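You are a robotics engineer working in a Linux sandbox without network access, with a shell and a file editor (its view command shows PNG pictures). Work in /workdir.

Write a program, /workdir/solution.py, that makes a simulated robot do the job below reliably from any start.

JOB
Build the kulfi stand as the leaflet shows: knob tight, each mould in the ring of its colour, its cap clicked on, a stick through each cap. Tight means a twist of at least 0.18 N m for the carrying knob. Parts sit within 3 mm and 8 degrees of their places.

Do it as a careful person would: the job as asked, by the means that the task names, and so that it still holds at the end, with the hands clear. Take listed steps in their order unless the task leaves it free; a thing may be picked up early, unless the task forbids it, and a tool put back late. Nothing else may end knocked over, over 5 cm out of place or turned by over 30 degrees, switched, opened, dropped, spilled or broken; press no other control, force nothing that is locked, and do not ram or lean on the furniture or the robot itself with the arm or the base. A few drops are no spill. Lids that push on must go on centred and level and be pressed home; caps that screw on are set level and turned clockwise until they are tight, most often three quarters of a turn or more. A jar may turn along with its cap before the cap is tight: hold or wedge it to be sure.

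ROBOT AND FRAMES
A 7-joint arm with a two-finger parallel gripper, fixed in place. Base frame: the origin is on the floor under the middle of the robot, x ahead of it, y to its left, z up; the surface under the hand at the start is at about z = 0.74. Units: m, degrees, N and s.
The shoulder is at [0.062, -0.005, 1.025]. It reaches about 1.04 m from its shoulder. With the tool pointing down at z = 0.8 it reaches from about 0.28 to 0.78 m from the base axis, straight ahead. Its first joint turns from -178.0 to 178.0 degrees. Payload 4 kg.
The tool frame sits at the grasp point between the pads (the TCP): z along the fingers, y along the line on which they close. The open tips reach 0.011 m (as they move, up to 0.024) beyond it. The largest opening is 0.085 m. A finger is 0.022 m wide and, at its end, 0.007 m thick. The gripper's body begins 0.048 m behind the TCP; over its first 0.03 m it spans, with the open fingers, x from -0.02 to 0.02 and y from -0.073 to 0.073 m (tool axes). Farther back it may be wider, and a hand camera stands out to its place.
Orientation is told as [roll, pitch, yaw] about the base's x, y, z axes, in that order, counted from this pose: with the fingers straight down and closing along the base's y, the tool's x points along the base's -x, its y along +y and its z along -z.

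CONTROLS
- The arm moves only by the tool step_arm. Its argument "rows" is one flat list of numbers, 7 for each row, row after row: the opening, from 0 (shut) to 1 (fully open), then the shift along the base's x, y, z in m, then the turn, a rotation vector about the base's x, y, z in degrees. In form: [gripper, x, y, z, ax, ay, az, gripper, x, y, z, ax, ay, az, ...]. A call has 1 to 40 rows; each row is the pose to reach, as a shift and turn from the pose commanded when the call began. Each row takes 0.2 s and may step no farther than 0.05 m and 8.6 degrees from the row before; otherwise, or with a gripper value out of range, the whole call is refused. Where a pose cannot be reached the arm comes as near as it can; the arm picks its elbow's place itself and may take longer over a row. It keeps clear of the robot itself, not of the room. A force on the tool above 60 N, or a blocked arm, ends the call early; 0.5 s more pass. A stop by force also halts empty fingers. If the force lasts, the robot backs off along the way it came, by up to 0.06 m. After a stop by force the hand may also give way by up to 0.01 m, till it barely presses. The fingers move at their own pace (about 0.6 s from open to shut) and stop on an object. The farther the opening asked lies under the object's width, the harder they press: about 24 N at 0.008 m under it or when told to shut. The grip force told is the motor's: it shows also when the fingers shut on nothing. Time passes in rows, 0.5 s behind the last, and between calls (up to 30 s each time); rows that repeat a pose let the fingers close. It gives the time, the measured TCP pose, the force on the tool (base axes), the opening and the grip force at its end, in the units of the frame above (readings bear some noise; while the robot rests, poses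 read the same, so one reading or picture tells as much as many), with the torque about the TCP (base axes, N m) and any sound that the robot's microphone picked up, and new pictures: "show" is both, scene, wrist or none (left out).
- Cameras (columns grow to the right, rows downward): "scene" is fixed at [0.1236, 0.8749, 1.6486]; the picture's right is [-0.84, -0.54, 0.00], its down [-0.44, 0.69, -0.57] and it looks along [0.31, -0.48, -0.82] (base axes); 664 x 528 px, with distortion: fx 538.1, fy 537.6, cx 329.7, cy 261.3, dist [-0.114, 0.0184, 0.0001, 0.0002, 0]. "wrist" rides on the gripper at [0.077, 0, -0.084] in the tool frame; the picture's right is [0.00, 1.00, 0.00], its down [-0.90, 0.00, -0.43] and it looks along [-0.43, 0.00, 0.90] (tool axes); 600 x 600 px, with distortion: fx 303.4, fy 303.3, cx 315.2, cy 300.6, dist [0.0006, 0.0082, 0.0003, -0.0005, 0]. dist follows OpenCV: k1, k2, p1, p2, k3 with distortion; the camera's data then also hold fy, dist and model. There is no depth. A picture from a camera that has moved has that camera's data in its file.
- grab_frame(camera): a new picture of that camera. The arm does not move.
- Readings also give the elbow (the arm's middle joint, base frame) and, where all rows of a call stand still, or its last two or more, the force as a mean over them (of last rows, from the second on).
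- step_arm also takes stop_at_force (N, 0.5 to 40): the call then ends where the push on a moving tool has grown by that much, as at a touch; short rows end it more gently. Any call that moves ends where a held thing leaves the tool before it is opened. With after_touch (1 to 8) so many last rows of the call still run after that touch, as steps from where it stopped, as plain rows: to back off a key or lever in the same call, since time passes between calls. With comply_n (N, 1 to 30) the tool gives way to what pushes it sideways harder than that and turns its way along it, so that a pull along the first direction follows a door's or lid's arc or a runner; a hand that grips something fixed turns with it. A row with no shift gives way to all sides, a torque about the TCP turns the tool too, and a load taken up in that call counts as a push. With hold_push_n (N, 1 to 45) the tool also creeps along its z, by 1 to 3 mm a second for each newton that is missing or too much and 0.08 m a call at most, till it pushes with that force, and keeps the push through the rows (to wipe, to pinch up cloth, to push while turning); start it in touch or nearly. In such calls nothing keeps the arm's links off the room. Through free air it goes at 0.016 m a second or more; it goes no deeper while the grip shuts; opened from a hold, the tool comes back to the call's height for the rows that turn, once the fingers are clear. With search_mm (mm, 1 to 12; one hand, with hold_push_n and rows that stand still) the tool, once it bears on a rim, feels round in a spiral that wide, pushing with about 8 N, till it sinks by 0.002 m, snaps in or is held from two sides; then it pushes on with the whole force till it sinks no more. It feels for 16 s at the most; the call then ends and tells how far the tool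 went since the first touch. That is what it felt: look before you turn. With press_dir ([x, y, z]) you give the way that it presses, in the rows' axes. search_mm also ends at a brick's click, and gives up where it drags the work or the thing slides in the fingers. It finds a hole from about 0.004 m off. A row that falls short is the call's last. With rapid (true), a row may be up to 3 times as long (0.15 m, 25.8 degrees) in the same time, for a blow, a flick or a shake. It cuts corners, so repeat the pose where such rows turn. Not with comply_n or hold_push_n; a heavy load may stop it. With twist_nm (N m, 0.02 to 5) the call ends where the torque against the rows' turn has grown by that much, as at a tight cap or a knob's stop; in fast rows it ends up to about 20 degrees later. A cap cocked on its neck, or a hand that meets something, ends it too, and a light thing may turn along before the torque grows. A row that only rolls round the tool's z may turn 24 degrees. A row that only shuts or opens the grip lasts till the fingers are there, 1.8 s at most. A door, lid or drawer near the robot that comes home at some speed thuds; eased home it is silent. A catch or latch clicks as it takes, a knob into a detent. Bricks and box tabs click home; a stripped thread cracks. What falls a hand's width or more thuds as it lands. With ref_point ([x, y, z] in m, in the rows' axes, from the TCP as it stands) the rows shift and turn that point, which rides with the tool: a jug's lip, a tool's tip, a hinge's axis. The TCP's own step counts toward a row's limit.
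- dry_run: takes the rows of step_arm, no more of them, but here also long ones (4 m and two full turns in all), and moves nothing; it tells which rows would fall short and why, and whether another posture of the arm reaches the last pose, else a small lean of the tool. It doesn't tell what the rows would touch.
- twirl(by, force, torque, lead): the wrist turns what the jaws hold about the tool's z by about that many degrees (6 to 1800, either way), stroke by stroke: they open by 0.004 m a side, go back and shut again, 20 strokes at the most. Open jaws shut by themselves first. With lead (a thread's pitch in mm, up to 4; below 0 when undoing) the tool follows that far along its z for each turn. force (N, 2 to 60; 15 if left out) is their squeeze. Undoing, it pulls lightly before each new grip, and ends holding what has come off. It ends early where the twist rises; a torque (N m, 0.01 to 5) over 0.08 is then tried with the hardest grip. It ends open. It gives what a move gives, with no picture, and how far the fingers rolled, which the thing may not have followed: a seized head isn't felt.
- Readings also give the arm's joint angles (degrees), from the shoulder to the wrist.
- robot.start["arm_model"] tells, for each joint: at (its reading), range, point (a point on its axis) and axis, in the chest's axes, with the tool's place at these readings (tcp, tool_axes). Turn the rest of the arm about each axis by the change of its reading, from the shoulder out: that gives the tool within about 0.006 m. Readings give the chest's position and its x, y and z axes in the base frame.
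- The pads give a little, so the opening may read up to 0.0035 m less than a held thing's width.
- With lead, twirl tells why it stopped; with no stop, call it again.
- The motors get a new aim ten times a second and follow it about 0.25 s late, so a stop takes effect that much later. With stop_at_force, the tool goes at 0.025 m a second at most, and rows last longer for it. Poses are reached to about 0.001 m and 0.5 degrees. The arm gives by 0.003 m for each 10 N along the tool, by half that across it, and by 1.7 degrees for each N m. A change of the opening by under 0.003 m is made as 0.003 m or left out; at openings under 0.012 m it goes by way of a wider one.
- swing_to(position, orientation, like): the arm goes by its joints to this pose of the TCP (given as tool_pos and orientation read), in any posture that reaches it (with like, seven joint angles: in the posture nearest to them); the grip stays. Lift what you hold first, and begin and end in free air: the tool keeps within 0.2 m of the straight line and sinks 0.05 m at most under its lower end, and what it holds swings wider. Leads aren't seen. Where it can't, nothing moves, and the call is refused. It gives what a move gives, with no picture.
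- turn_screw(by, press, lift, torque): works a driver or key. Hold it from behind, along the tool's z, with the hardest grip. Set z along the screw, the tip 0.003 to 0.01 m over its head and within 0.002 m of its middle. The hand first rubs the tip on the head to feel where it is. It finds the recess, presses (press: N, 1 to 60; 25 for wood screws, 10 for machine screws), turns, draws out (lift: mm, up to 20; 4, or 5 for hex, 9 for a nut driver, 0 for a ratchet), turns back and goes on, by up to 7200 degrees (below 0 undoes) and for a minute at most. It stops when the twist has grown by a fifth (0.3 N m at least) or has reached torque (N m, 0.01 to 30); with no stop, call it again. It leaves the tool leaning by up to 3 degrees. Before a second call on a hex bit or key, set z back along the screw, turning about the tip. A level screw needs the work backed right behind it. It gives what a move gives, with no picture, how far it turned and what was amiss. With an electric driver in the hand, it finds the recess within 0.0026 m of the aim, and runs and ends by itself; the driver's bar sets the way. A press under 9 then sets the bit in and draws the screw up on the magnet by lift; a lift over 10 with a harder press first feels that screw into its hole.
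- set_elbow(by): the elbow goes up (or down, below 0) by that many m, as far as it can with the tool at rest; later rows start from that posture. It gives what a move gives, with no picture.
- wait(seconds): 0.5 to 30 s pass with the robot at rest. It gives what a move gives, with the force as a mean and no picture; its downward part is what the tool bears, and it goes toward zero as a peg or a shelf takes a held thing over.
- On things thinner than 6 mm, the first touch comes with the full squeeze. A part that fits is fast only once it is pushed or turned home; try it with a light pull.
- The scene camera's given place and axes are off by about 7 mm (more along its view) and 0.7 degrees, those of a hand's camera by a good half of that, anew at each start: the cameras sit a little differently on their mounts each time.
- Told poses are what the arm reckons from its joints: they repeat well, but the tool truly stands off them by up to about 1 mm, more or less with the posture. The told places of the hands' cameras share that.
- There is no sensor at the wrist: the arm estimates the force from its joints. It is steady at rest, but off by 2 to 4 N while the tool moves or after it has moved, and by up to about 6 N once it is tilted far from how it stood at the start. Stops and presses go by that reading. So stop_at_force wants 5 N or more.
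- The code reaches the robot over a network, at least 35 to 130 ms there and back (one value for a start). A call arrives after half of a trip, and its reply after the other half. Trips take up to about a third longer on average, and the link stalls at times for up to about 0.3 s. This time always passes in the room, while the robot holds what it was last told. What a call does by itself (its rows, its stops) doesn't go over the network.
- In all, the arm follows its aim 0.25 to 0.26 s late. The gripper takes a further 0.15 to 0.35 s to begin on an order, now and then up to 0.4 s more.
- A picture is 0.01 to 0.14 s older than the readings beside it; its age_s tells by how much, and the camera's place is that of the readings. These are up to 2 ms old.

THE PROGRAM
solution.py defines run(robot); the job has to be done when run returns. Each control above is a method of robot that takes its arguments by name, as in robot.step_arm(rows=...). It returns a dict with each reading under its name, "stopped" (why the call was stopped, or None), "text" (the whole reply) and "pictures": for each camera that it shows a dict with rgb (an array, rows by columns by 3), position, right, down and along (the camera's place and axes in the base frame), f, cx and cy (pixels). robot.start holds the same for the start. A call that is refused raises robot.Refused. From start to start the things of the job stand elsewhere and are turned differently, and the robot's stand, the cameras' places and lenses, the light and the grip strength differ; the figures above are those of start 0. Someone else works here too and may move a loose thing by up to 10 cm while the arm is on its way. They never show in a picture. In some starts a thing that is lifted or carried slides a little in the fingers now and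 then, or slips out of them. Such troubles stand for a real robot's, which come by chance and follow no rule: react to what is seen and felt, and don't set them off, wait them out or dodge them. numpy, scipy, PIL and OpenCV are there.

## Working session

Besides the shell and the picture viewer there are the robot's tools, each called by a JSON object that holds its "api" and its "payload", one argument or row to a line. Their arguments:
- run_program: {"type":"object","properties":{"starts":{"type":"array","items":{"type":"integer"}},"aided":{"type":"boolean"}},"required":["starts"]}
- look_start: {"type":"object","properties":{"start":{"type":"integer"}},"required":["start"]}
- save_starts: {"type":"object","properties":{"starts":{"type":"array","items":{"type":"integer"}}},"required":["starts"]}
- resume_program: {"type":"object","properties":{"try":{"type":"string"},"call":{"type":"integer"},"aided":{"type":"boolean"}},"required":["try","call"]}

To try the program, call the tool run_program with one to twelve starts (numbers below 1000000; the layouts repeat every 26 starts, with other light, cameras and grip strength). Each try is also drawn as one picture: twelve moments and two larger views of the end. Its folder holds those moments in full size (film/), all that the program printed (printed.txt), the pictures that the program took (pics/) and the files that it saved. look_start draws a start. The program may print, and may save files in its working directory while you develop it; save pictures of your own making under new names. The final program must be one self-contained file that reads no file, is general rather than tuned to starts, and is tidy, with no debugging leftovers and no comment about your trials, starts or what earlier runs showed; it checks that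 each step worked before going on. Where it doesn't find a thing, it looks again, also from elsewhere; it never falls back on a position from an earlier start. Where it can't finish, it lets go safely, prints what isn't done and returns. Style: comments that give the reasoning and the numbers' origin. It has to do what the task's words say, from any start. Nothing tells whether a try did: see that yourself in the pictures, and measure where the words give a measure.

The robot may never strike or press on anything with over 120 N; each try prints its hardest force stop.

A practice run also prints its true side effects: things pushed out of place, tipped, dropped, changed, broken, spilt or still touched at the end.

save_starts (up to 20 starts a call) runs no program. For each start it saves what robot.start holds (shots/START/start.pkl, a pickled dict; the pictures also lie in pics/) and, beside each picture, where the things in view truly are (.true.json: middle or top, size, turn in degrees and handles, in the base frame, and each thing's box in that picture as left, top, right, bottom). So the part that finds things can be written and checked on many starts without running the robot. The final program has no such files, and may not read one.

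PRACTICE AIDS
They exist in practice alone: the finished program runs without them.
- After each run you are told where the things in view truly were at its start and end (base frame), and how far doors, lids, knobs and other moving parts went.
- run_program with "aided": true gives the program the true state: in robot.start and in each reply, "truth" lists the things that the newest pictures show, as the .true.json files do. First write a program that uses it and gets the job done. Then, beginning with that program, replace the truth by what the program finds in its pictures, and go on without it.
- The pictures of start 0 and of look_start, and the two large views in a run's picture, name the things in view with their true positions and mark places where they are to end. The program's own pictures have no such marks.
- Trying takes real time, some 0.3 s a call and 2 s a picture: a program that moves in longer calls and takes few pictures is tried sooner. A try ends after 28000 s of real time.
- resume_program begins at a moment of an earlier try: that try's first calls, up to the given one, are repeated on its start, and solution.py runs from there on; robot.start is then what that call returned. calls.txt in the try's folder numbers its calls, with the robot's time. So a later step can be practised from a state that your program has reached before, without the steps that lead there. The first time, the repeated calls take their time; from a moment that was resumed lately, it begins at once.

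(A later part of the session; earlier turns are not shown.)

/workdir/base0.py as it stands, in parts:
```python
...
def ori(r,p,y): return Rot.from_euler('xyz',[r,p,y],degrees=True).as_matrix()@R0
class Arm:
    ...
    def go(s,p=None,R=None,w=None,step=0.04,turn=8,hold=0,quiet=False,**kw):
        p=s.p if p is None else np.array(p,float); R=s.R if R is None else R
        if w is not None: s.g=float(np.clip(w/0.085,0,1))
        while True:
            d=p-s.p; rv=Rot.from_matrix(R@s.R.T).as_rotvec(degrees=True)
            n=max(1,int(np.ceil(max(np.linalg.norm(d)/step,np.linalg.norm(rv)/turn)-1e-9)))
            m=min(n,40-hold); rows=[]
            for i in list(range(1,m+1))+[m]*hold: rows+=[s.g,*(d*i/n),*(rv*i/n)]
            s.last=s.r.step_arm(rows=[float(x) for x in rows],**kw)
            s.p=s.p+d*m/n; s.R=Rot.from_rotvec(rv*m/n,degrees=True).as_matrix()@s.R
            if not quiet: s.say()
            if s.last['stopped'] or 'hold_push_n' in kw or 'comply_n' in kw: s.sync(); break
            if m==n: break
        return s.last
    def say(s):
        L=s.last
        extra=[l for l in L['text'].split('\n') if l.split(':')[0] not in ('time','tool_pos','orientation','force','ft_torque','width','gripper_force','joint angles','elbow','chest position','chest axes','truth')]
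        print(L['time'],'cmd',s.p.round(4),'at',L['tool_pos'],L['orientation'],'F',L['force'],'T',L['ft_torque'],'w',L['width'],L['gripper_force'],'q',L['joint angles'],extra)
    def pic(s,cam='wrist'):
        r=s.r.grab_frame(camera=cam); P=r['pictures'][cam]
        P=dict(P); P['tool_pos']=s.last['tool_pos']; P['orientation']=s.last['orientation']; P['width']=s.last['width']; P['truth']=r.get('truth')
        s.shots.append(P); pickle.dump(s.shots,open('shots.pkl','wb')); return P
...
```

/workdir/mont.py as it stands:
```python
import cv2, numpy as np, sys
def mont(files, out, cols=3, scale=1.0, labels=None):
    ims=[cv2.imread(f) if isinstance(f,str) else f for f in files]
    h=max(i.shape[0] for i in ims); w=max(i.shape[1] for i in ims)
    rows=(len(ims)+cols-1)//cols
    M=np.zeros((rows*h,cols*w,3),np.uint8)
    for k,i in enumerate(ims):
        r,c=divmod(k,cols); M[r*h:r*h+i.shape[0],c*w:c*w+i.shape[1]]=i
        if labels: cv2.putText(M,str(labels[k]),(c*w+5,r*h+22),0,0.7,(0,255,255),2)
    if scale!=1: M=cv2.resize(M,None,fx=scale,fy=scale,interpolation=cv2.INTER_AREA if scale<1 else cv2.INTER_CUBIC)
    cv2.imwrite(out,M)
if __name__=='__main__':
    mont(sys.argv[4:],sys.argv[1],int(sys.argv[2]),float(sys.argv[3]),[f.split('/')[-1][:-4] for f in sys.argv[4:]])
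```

View /workdir/v/a.png

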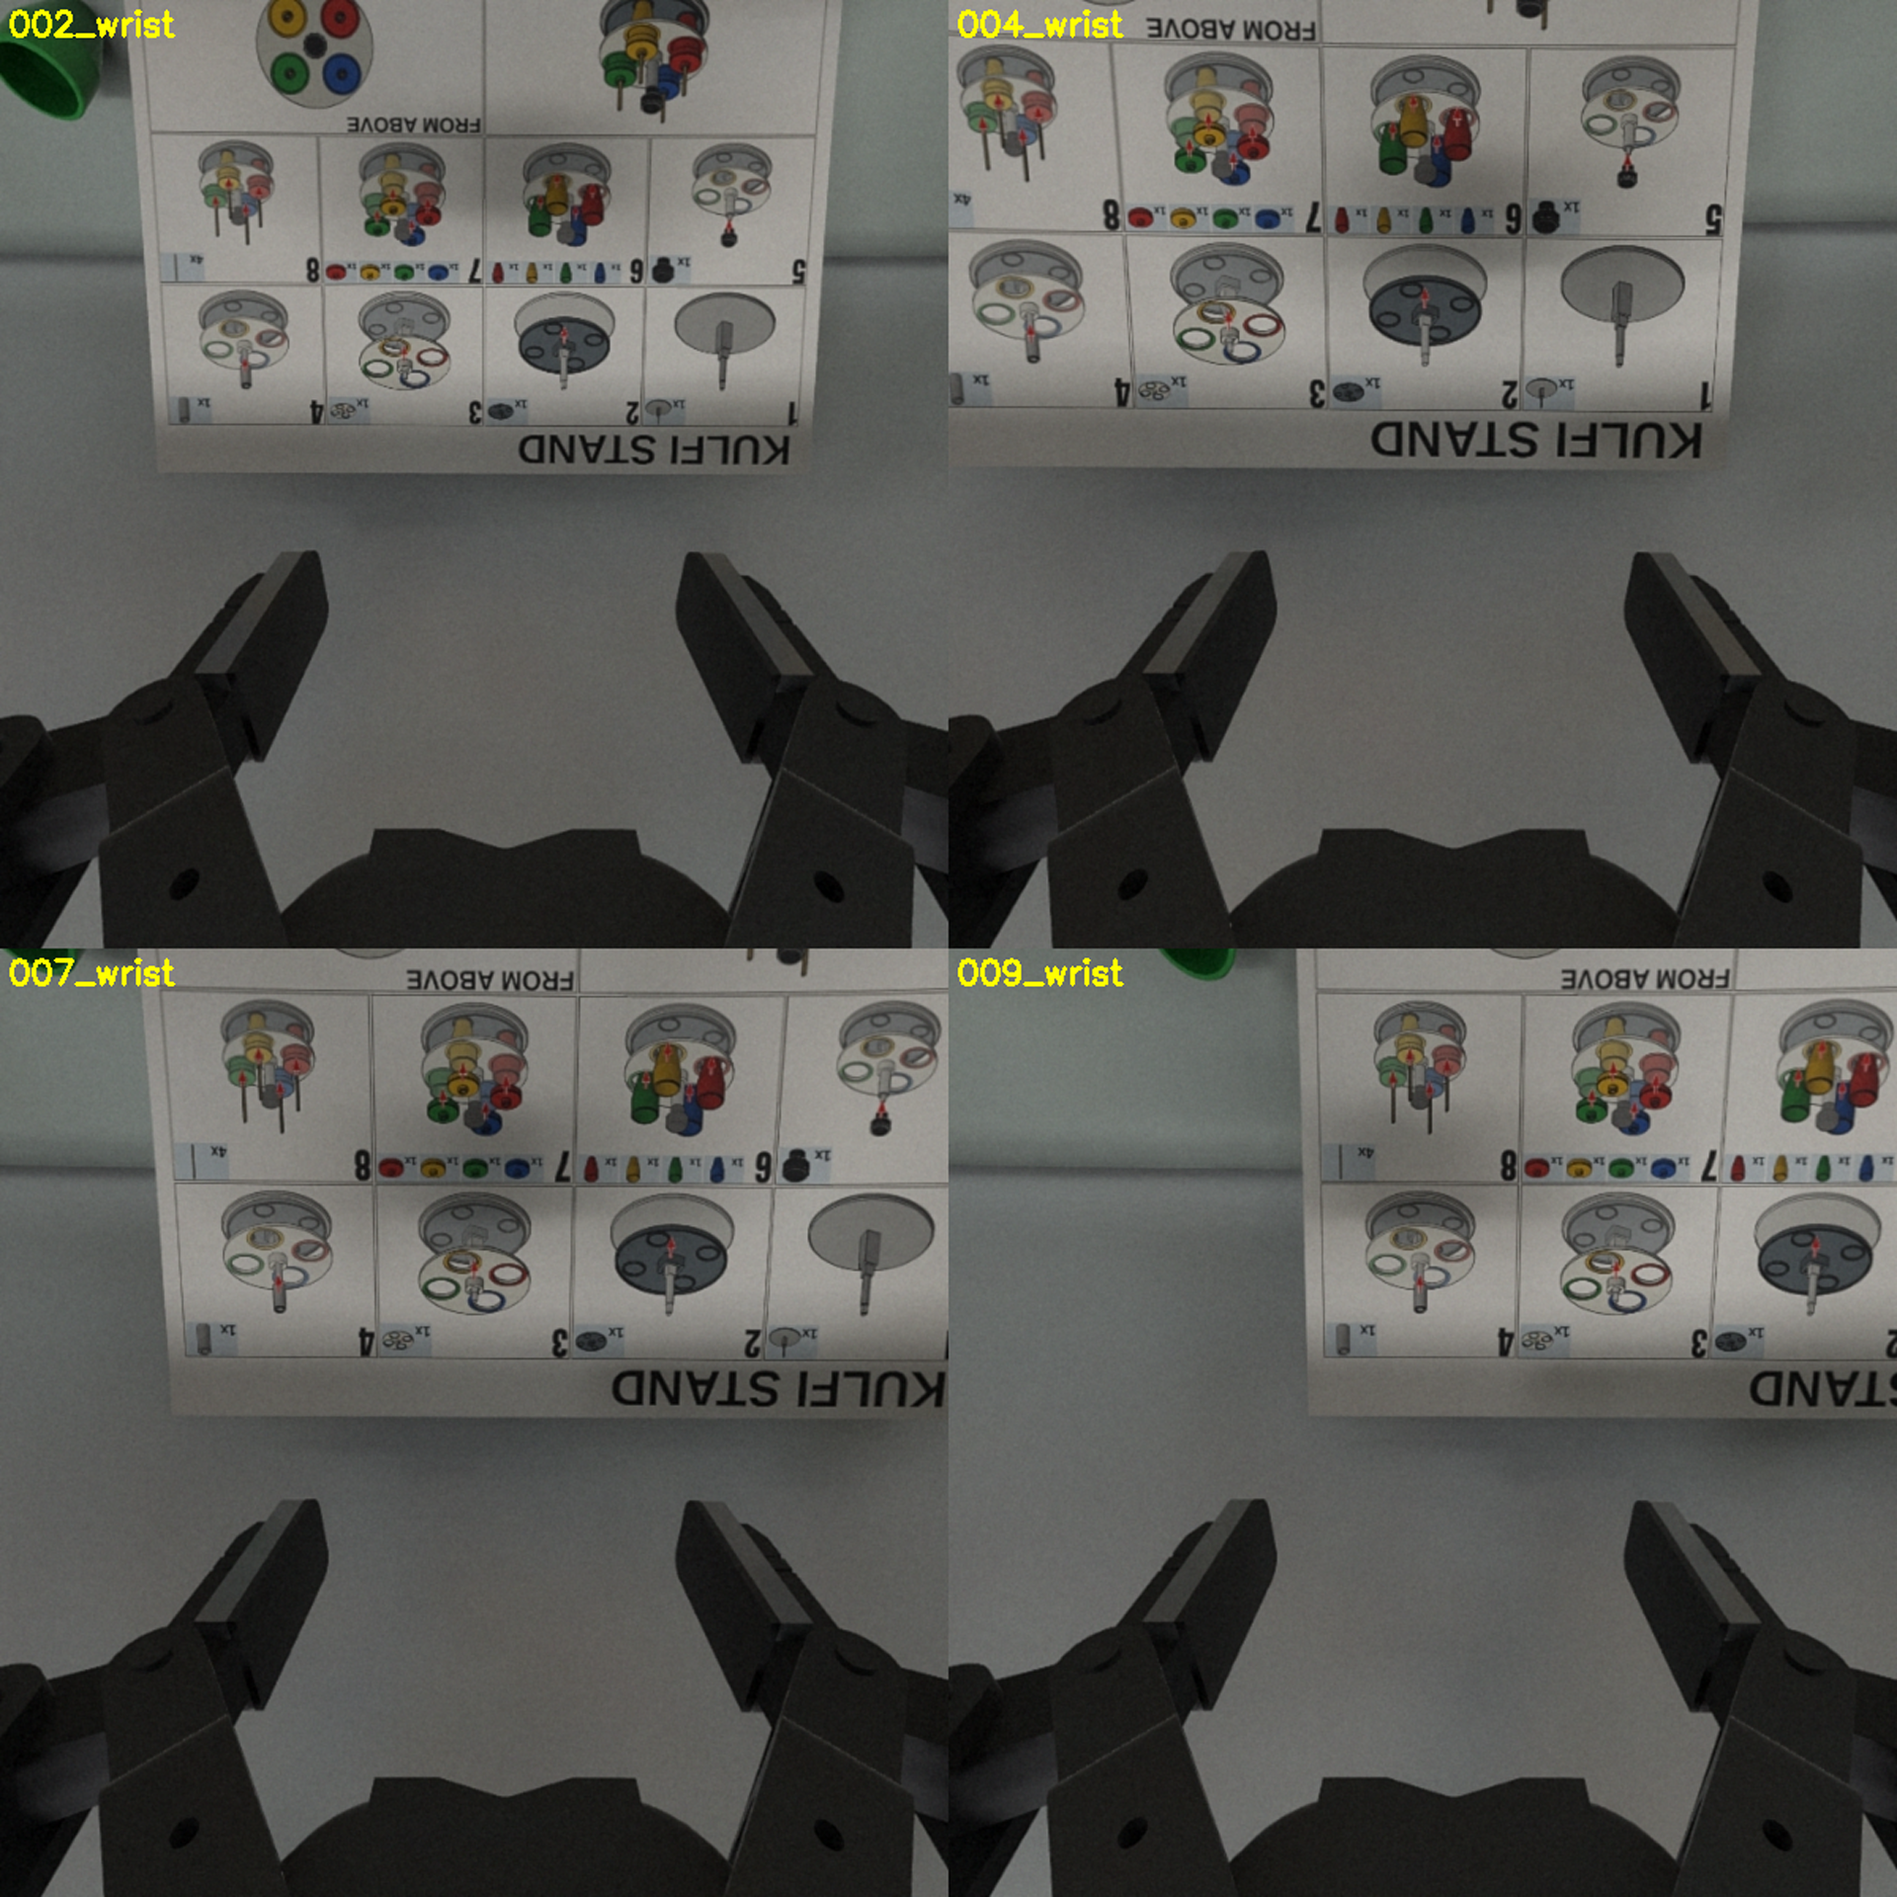

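```bash
cd /workdir; python3 -c "
from mont import *
ims=[]
for n in ('014','018'):
    i=cv2.imread(f'runs/004_start0/pics/{n}_wrist.png')[:450][::-1,::-1]
    ims.append(cv2.convertScaleAbs(i,alpha=1.9))
mont(ims,'v/a.png',1,2.0)
"
```

```text
(no output)
```

View /workdir/v/a.png

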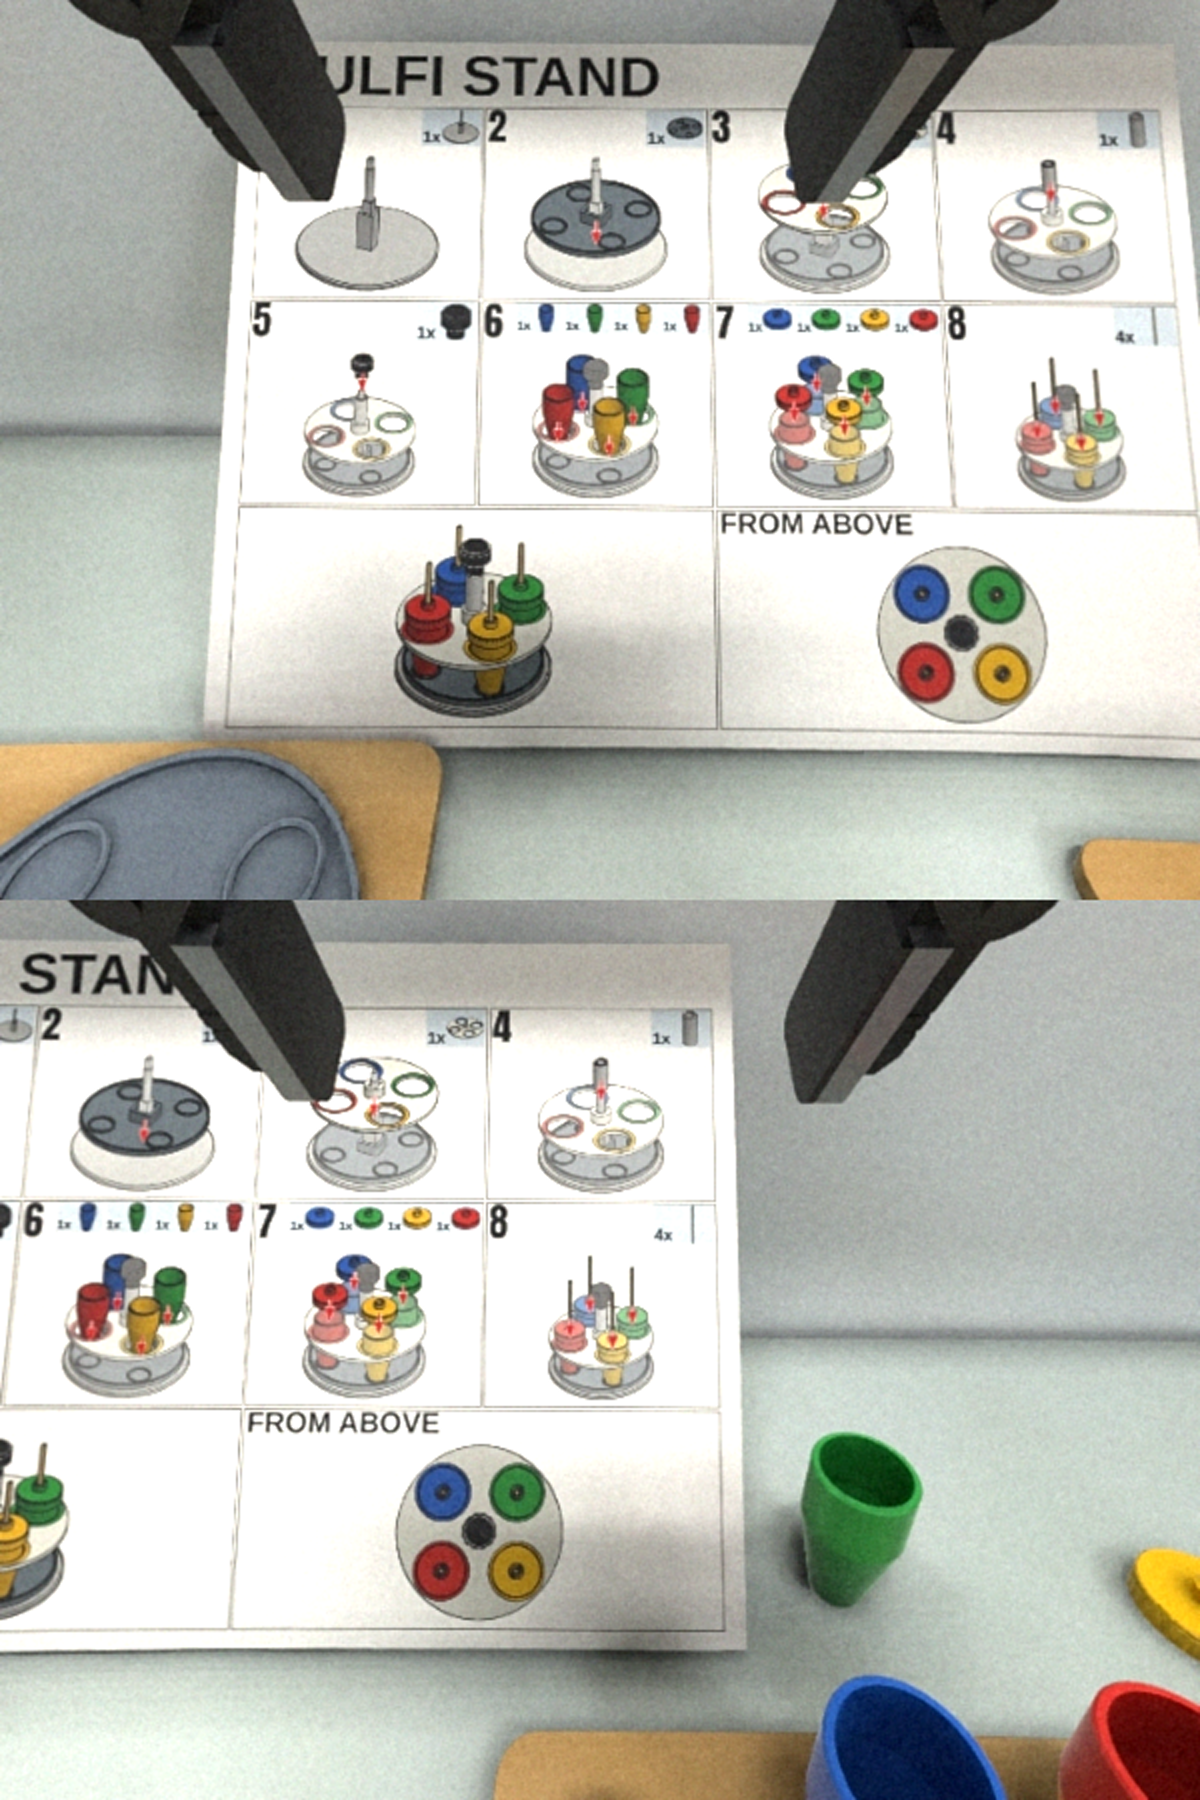

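```bash
cd /workdir; python3 - <<'E'
s=open('base0.py').read()
s=s.replace("if s.last['stopped'] or 'hold_push_n' in kw","if s.last['stopped'] or 'out of reach' in s.last['text'] or 'hold_push_n' in kw")
s=s.replace("'chest axes','truth')","'chest axes','truth',\"joints allow a turn about the tool's z of\")")
s+='''
    def aim(s,target,R,dist,**kw):
        # target 10 deg off the tool z toward the optical axis
        d=R@np.array([-np.sin(.2),0,np.cos(.2)])
        cam=np.array(target)-d*dist
        s.go(cam-R@np.array([0.077,0,-0.084]),R,quiet=True,**kw)
        if s.last['stopped'] or 'reach' in s.last['text']: s.say()
        return s.pic()
def T(robot,name):
    return [t for t in robot.start['truth']['things'] if t['name']==name] if isinstance(robot.start['truth'],dict) else [t for t in robot.start['truth'] if t['name']==name]
'''
open('base0.py','w').write(s)
E
cat base0.py > solution.py; cat >> solution.py <<'E'
def run(robot):
    a=Arm(robot)
    print(str(robot.start['truth'])[:300])
    c=lambda n:np.array(T(robot,n)[0]['centre'])
    def up(): a.go([a.p[0],a.p[1],1.0],quiet=True)
    s=c('kulfi stand')
    a.aim([s[0],s[1],0.87],ori(0,0,0),0.13)
    a.aim([s[0],s[1],0.84],ori(0,-30,0),0.12)
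    a.aim([s[0],s[1],0.83],ori(0,-55,0),0.13)
    a.aim([s[0],s[1],0.83],ori(0,-55,40),0.13)
    up()
    s=c('drip dish')
    a.go([s[0]-.1,s[1]-.1,1.0],ori(0,0,30),quiet=True)
    a.aim(s,ori(0,-10,30),0.16)
    a.aim(s,ori(0,-40,0),0.12)
    up()
    s=c('holder plate')
    a.go([s[0],s[1],1.0],ori(0,0,30),quiet=True)
    a.aim(s,ori(0,0,30),0.14)
    a.aim(s,ori(0,-45,30),0.13)
    up()
    for n in ('spacer tube','carrying knob','yellow mould cap','green mould'):
        s=c(n)
        a.go([s[0]-.03,s[1],1.0],ori(0,0,0),quiet=True)
        a.aim(s,ori(0,0,0),0.22 if n[0]=='s' else 0.15)
        up()
        a.aim(s,ori(0,-40,0),0.15 if n[0]=='s' else 0.11)
        up()
E
```

```text
(no output)
```

{"api": "run_program", "payload": {
  "starts": [19],
  "aided": true
}}

```text
start 19: the program ran to its end; ended at 65 s after 49 calls; force stops 0; side effects: none; picture: runs/005_start19/film.png
truly, at the start (base frame, m): kulfi stand middle [0.583, 0.304, 0.806], turned -96.0 degrees; drip dish middle [0.707, 0.515, 0.759], turned -91.0 degrees; holder plate middle [0.509, 0.614, 0.767], turned -24.0 degrees; spacer tube middle [0.498, 0.063, 0.771], turned 49.0 degrees; red mould middle [0.715, 0.017, 0.786], turned -90.0 degrees; bamboo stick middle [0.53, 0.157, 0.812], turned -90.0 degrees; yellow mould middle [0.715, 0.157, 0.786], turned -90.0 degrees; bamboo stick middle [0.53, 0.122, 0.812], turned -90.0 degrees; green mould middle [0.802, -0.022, 0.776], turned 112.0 degrees; bamboo stick middle [0.53, 0.087, 0.812], turned -90.0 degrees; blue mould middle [0.715, 0.087, 0.786], turned -90.0 degrees; bamboo stick middle [0.53, 0.052, 0.812], turned -90.0 degrees; carrying knob middle [0.548, -0.171, 0.756], turned 151.0 degrees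; red mould cap middle [0.579, 0.161, 0.76], turned 42.0 degrees; yellow mould cap middle [0.671, -0.085, 0.76], turned -5.0 degrees; green mould cap middle [0.63, 0.087, 0.76], turned -90.0 degrees
truly, at the end (base frame, m): kulfi stand middle [0.583, 0.304, 0.806], turned -96.0 degrees; drip dish middle [0.707, 0.515, 0.759], turned -91.0 degrees; holder plate middle [0.509, 0.614, 0.767], turned -24.0 degrees; spacer tube middle [0.498, 0.063, 0.771], turned 49.0 degrees; red mould middle [0.715, 0.017, 0.786], turned -90.0 degrees; bamboo stick middle [0.53, 0.157, 0.812], turned -90.0 degrees; yellow mould middle [0.715, 0.157, 0.786], turned -90.0 degrees; bamboo stick middle [0.53, 0.122, 0.812], turned -90.0 degrees; green mould middle [0.802, -0.022, 0.776], turned 112.0 degrees; bamboo stick middle [0.53, 0.087, 0.812], turned -90.0 degrees; blue mould middle [0.715, 0.087, 0.786], turned -90.0 degrees; bamboo stick middle [0.53, 0.052, 0.812], turned -90.0 degrees; carrying knob middle [0.548, -0.171, 0.756], turned 151.0 degrees; red mould cap middle [0.579, 0.161, 0.76], turned 42.0 degrees; yellow mould cap middle [0.671, -0.085, 0.76], turned -5.0 degrees; green mould cap middle [0.63, 0.087, 0.76], turned -90.0 degrees
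[{'name': 'kulfi stand', 'centre': [0.583, 0.304, 0.806], 'size': [0.16, 0.16, 0.133], 'yaw': -96.0, 'tilt': 0, 'foot_top_z': [0.74, 0.873]}, {'name': 'drip dish', 'centre': [0.707, 0.515, 0.759], 'size': [0.146, 0.146, 0.018], 'yaw': -91.0, 'tilt': 0, 'foot_top_z': [0.75, 0.768]}, {'name': 'holder 
4.4 cmd [0.6253 0.2843 0.9208] at [0.6253, 0.2843, 0.9208] [-0.1, -0.1, -0.1] F [-0.4, 0.2, -0.9] T [-0.03, -0.04, -0.14] w 0.0851 0.1 q [50.6, 75.4, 105.2, 52.6, -87.0, 110.7, -175.6] ['out of reach, approached as far as the arm can: row 14 (row 14: joint 7 at its end (1 is at the shoulder); short by 0.023 m and 0.0 degrees)']
14.1 cmd [0.6101 0.4142 0.992 ] at [0.6101, 0.4142, 0.992] [0.4, -3.0, 30.8] F [0.0, -0.3, -0.2] T [0.03, 0.11, -0.22] w 0.0851 0.1 q [46.9, 67.0, 94.3, 19.4, -86.7, 110.1, -175.3] ['out of reach, approached as far as the arm can: row 1 (row 1: joint 7 at its end (1 is at the shoulder); short by 0.024 m and 0.0 degrees)']
15.4 cmd [0.645  0.4463 0.9384] at [0.645, 0.4463, 0.9384] [-2.2, -14.4, 22.1] F [-0.2, -0.1, 0.5] T [-0.11, -0.07, -0.04] w 0.0851 0.1 q [57.9, 74.4, 104.0, 38.4, -89.9, 96.3, -175.6] ['out of reach, approached as far as the arm can: row 2 (row 2: joint 7 at its end (1 is at the shoulder); short by 0.006 m and 1.0 degrees)']
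17.9 cmd [0.6395 0.4516 0.9426] at [0.6395, 0.4516, 0.9426] [-2.2, -14.4, 23.1] F [-0.6, 0.0, 0.6] T [0.02, 0.01, -0.05] w 0.0851 0.0 q [58.5, 73.9, 103.6, 38.4, -89.4, 96.5, -175.2] ['out of reach, approached as far as the arm can: row 1 (row 1: joint 7 at its end (1 is at the shoulder); short by 0.03 m and 2.0 degrees)']
59.8 cmd [ 0.7704 -0.029   0.9842] at [0.7704, -0.029, 0.9842] [0.1, -4.9, -0.2] F [-0.5, -0.3, 0.1] T [0.02, -0.04, -0.09] w 0.0851 0.2 q [0.1, 66.8, 65.3, 5.1, -64.0, 106.1, -175.5] ['out of reach, approached as far as the arm can: row 1 (row 1: joint 7 at its end (1 is at the shoulder); short by 0.018 m and 1.0 degrees)']
```

```bash
cd /workdir; python3 -c "
from mont import *
import pickle
S=pickle.load(open('runs/005_start19/shots.pkl','rb'))
print(len(S))
ims=[cv2.convertScaleAbs(s['rgb'][20:420,115:515,::-1][::-1,::-1],alpha=1.4) for s in S]
mont(ims[:8],'v/a.png',4,1.25,list(range(8)))
mont(ims[8:],'v/b.png',4,1.25,list(range(8,16)))
"
```

```text
16
```

View /workdir/v/a.png

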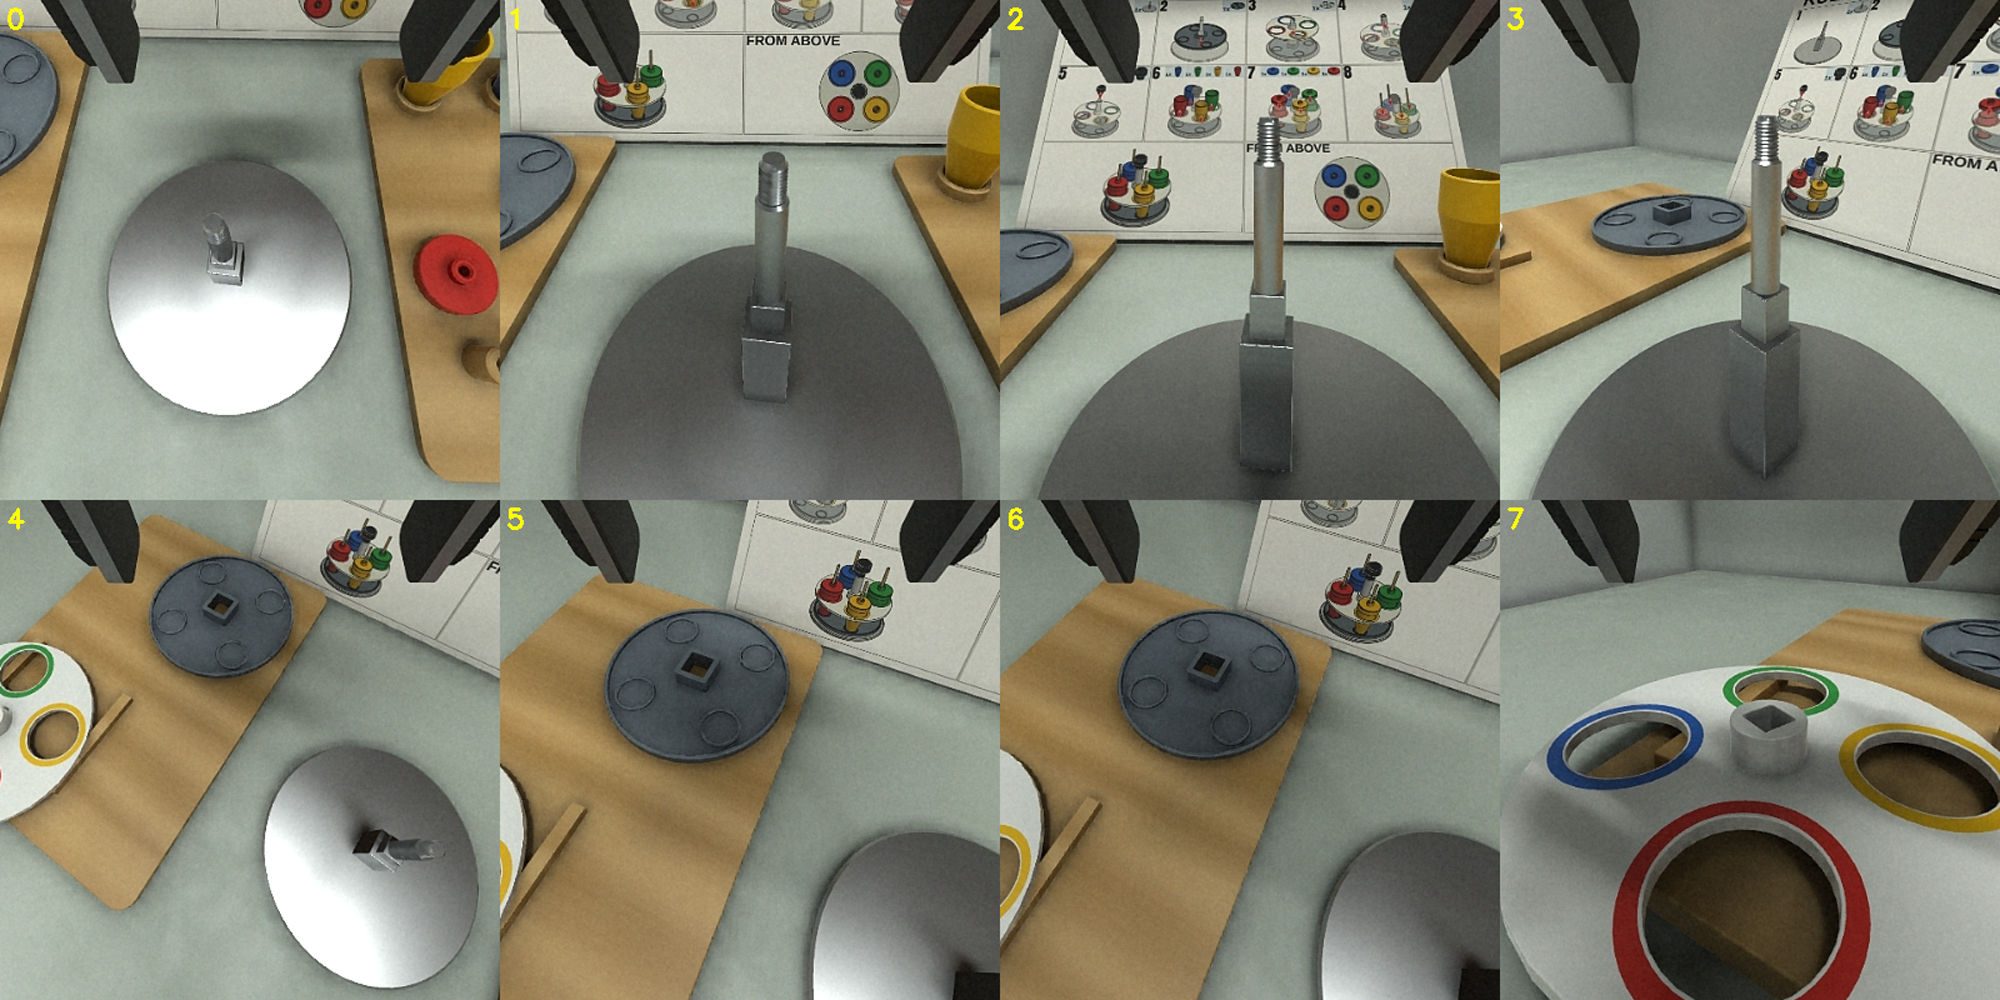

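View /workdir/v/b.png

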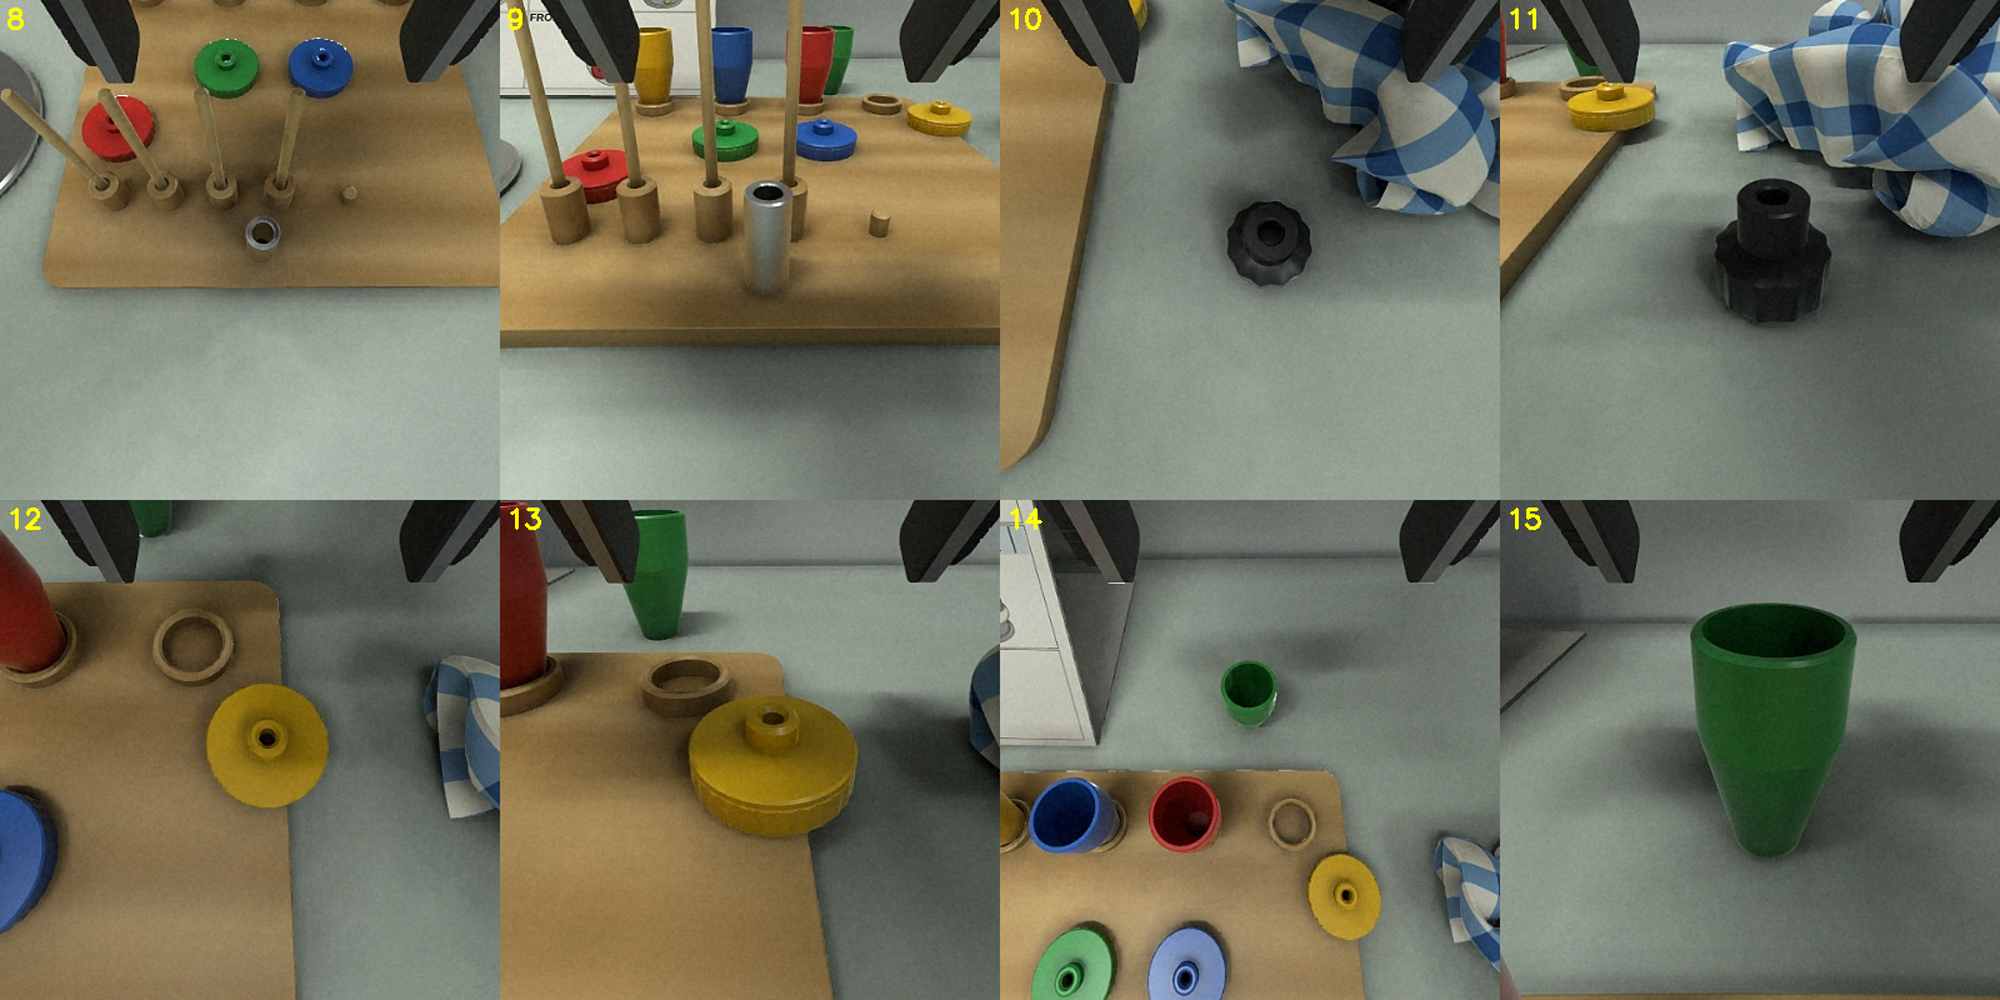

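```bash
cd /workdir
python3 -c "
import pickle,numpy as np
np.set_printoptions(precision=4,suppress=True,linewidth=200)
for i in range(0,26,3):
    d=pickle.load(open(f'shots/{i}/start.pkl','rb')); w=d['pictures']['wrist']; m=d['arm_model']
    R=np.array(d['chest axes']).T@np.array(m['tool_axes']).T
    P=np.array(m['point'])
    print(i,R.T@(w['position']-d['tool_pos']),R.T@w['right'],R.T@w['along'],w['cx'],w['cy'],w['dist'][:2],P[1],np.linalg.norm(P[3]-P[1]).round(4),np.linalg.norm(P[5]-P[3]).round(4),np.linalg.norm(P[5]-m['tcp']).round(4))
from mont import *
mont([cv2.convertScaleAbs(cv2.imread(f'shots/{i}/pics/000_wrist.png')[330:490,100:540],alpha=1.6) for i in range(0,26,2)][:12],'v/a.png',3,1.3)
"
```

```text
0 [ 0.0778  0.0008 -0.085 ] [-0.0007  1.      0.0004] [-0.4299 -0.0006  0.9028] 315.2 300.6 [0.0006 0.0082] [ 0.0617 -0.0051  0.    ] 0.4207 0.3144 0.3095
3 [ 0.0776  0.0011 -0.0849] [ 0.0006  1.     -0.0003] [-0.4312  0.0005  0.9023] 315.2 300.6 [0.0006 0.0082] [0.0551 0.0023 0.    ] 0.4207 0.3144 0.3095
6 [ 0.0775  0.0008 -0.0847] [0.0006 1.     0.0012] [-0.4306 -0.0009  0.9025] 315.2 300.6 [0.0006 0.0082] [ 0.0604 -0.0054  0.    ] 0.4208 0.3143 0.3095
9 [ 0.0775  0.0009 -0.0847] [0.0022 1.     0.0005] [-0.4299  0.0005  0.9029] 315.2 300.6 [0.0006 0.0082] [ 0.0639 -0.0037  0.    ] 0.4207 0.3143 0.3095
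12 [ 0.0775  0.0009 -0.0849] [ 0.0011  1.     -0.0008] [-0.4307  0.0011  0.9025] 315.2 300.6 [0.0006 0.0082] [ 0.0567 -0.0042  0.    ] 0.4208 0.3144 0.3095
15 [ 0.0777  0.0011 -0.0847] [-0.001   1.     -0.0008] [-0.4307  0.0003  0.9025] 315.2 300.6 [0.0006 0.0082] [ 0.0633 -0.0043  0.    ] 0.4208 0.3145 0.3095
18 [ 0.0779  0.001  -0.0852] [0.0004 1.     0.0005] [-0.4311 -0.0004  0.9024] 315.2 300.6 [0.0006 0.0082] [ 0.062 -0.005  0.   ] 0.4208 0.3144 0.3095
21 [ 0.0777  0.0009 -0.0848] [0.0005 1.     0.    ] [-0.4288  0.0002  0.9034] 315.2 300.6 [0.0006 0.0082] [ 0.0549 -0.0016  0.    ] 0.4208 0.3144 0.3095
24 [ 0.0777  0.0011 -0.0847] [0.0015 1.     0.001 ] [-0.4314 -0.0003  0.9022] 315.2 300.6 [0.0006 0.0082] [ 0.0551 -0.0021  0.    ] 0.4208 0.3144 0.3095
```

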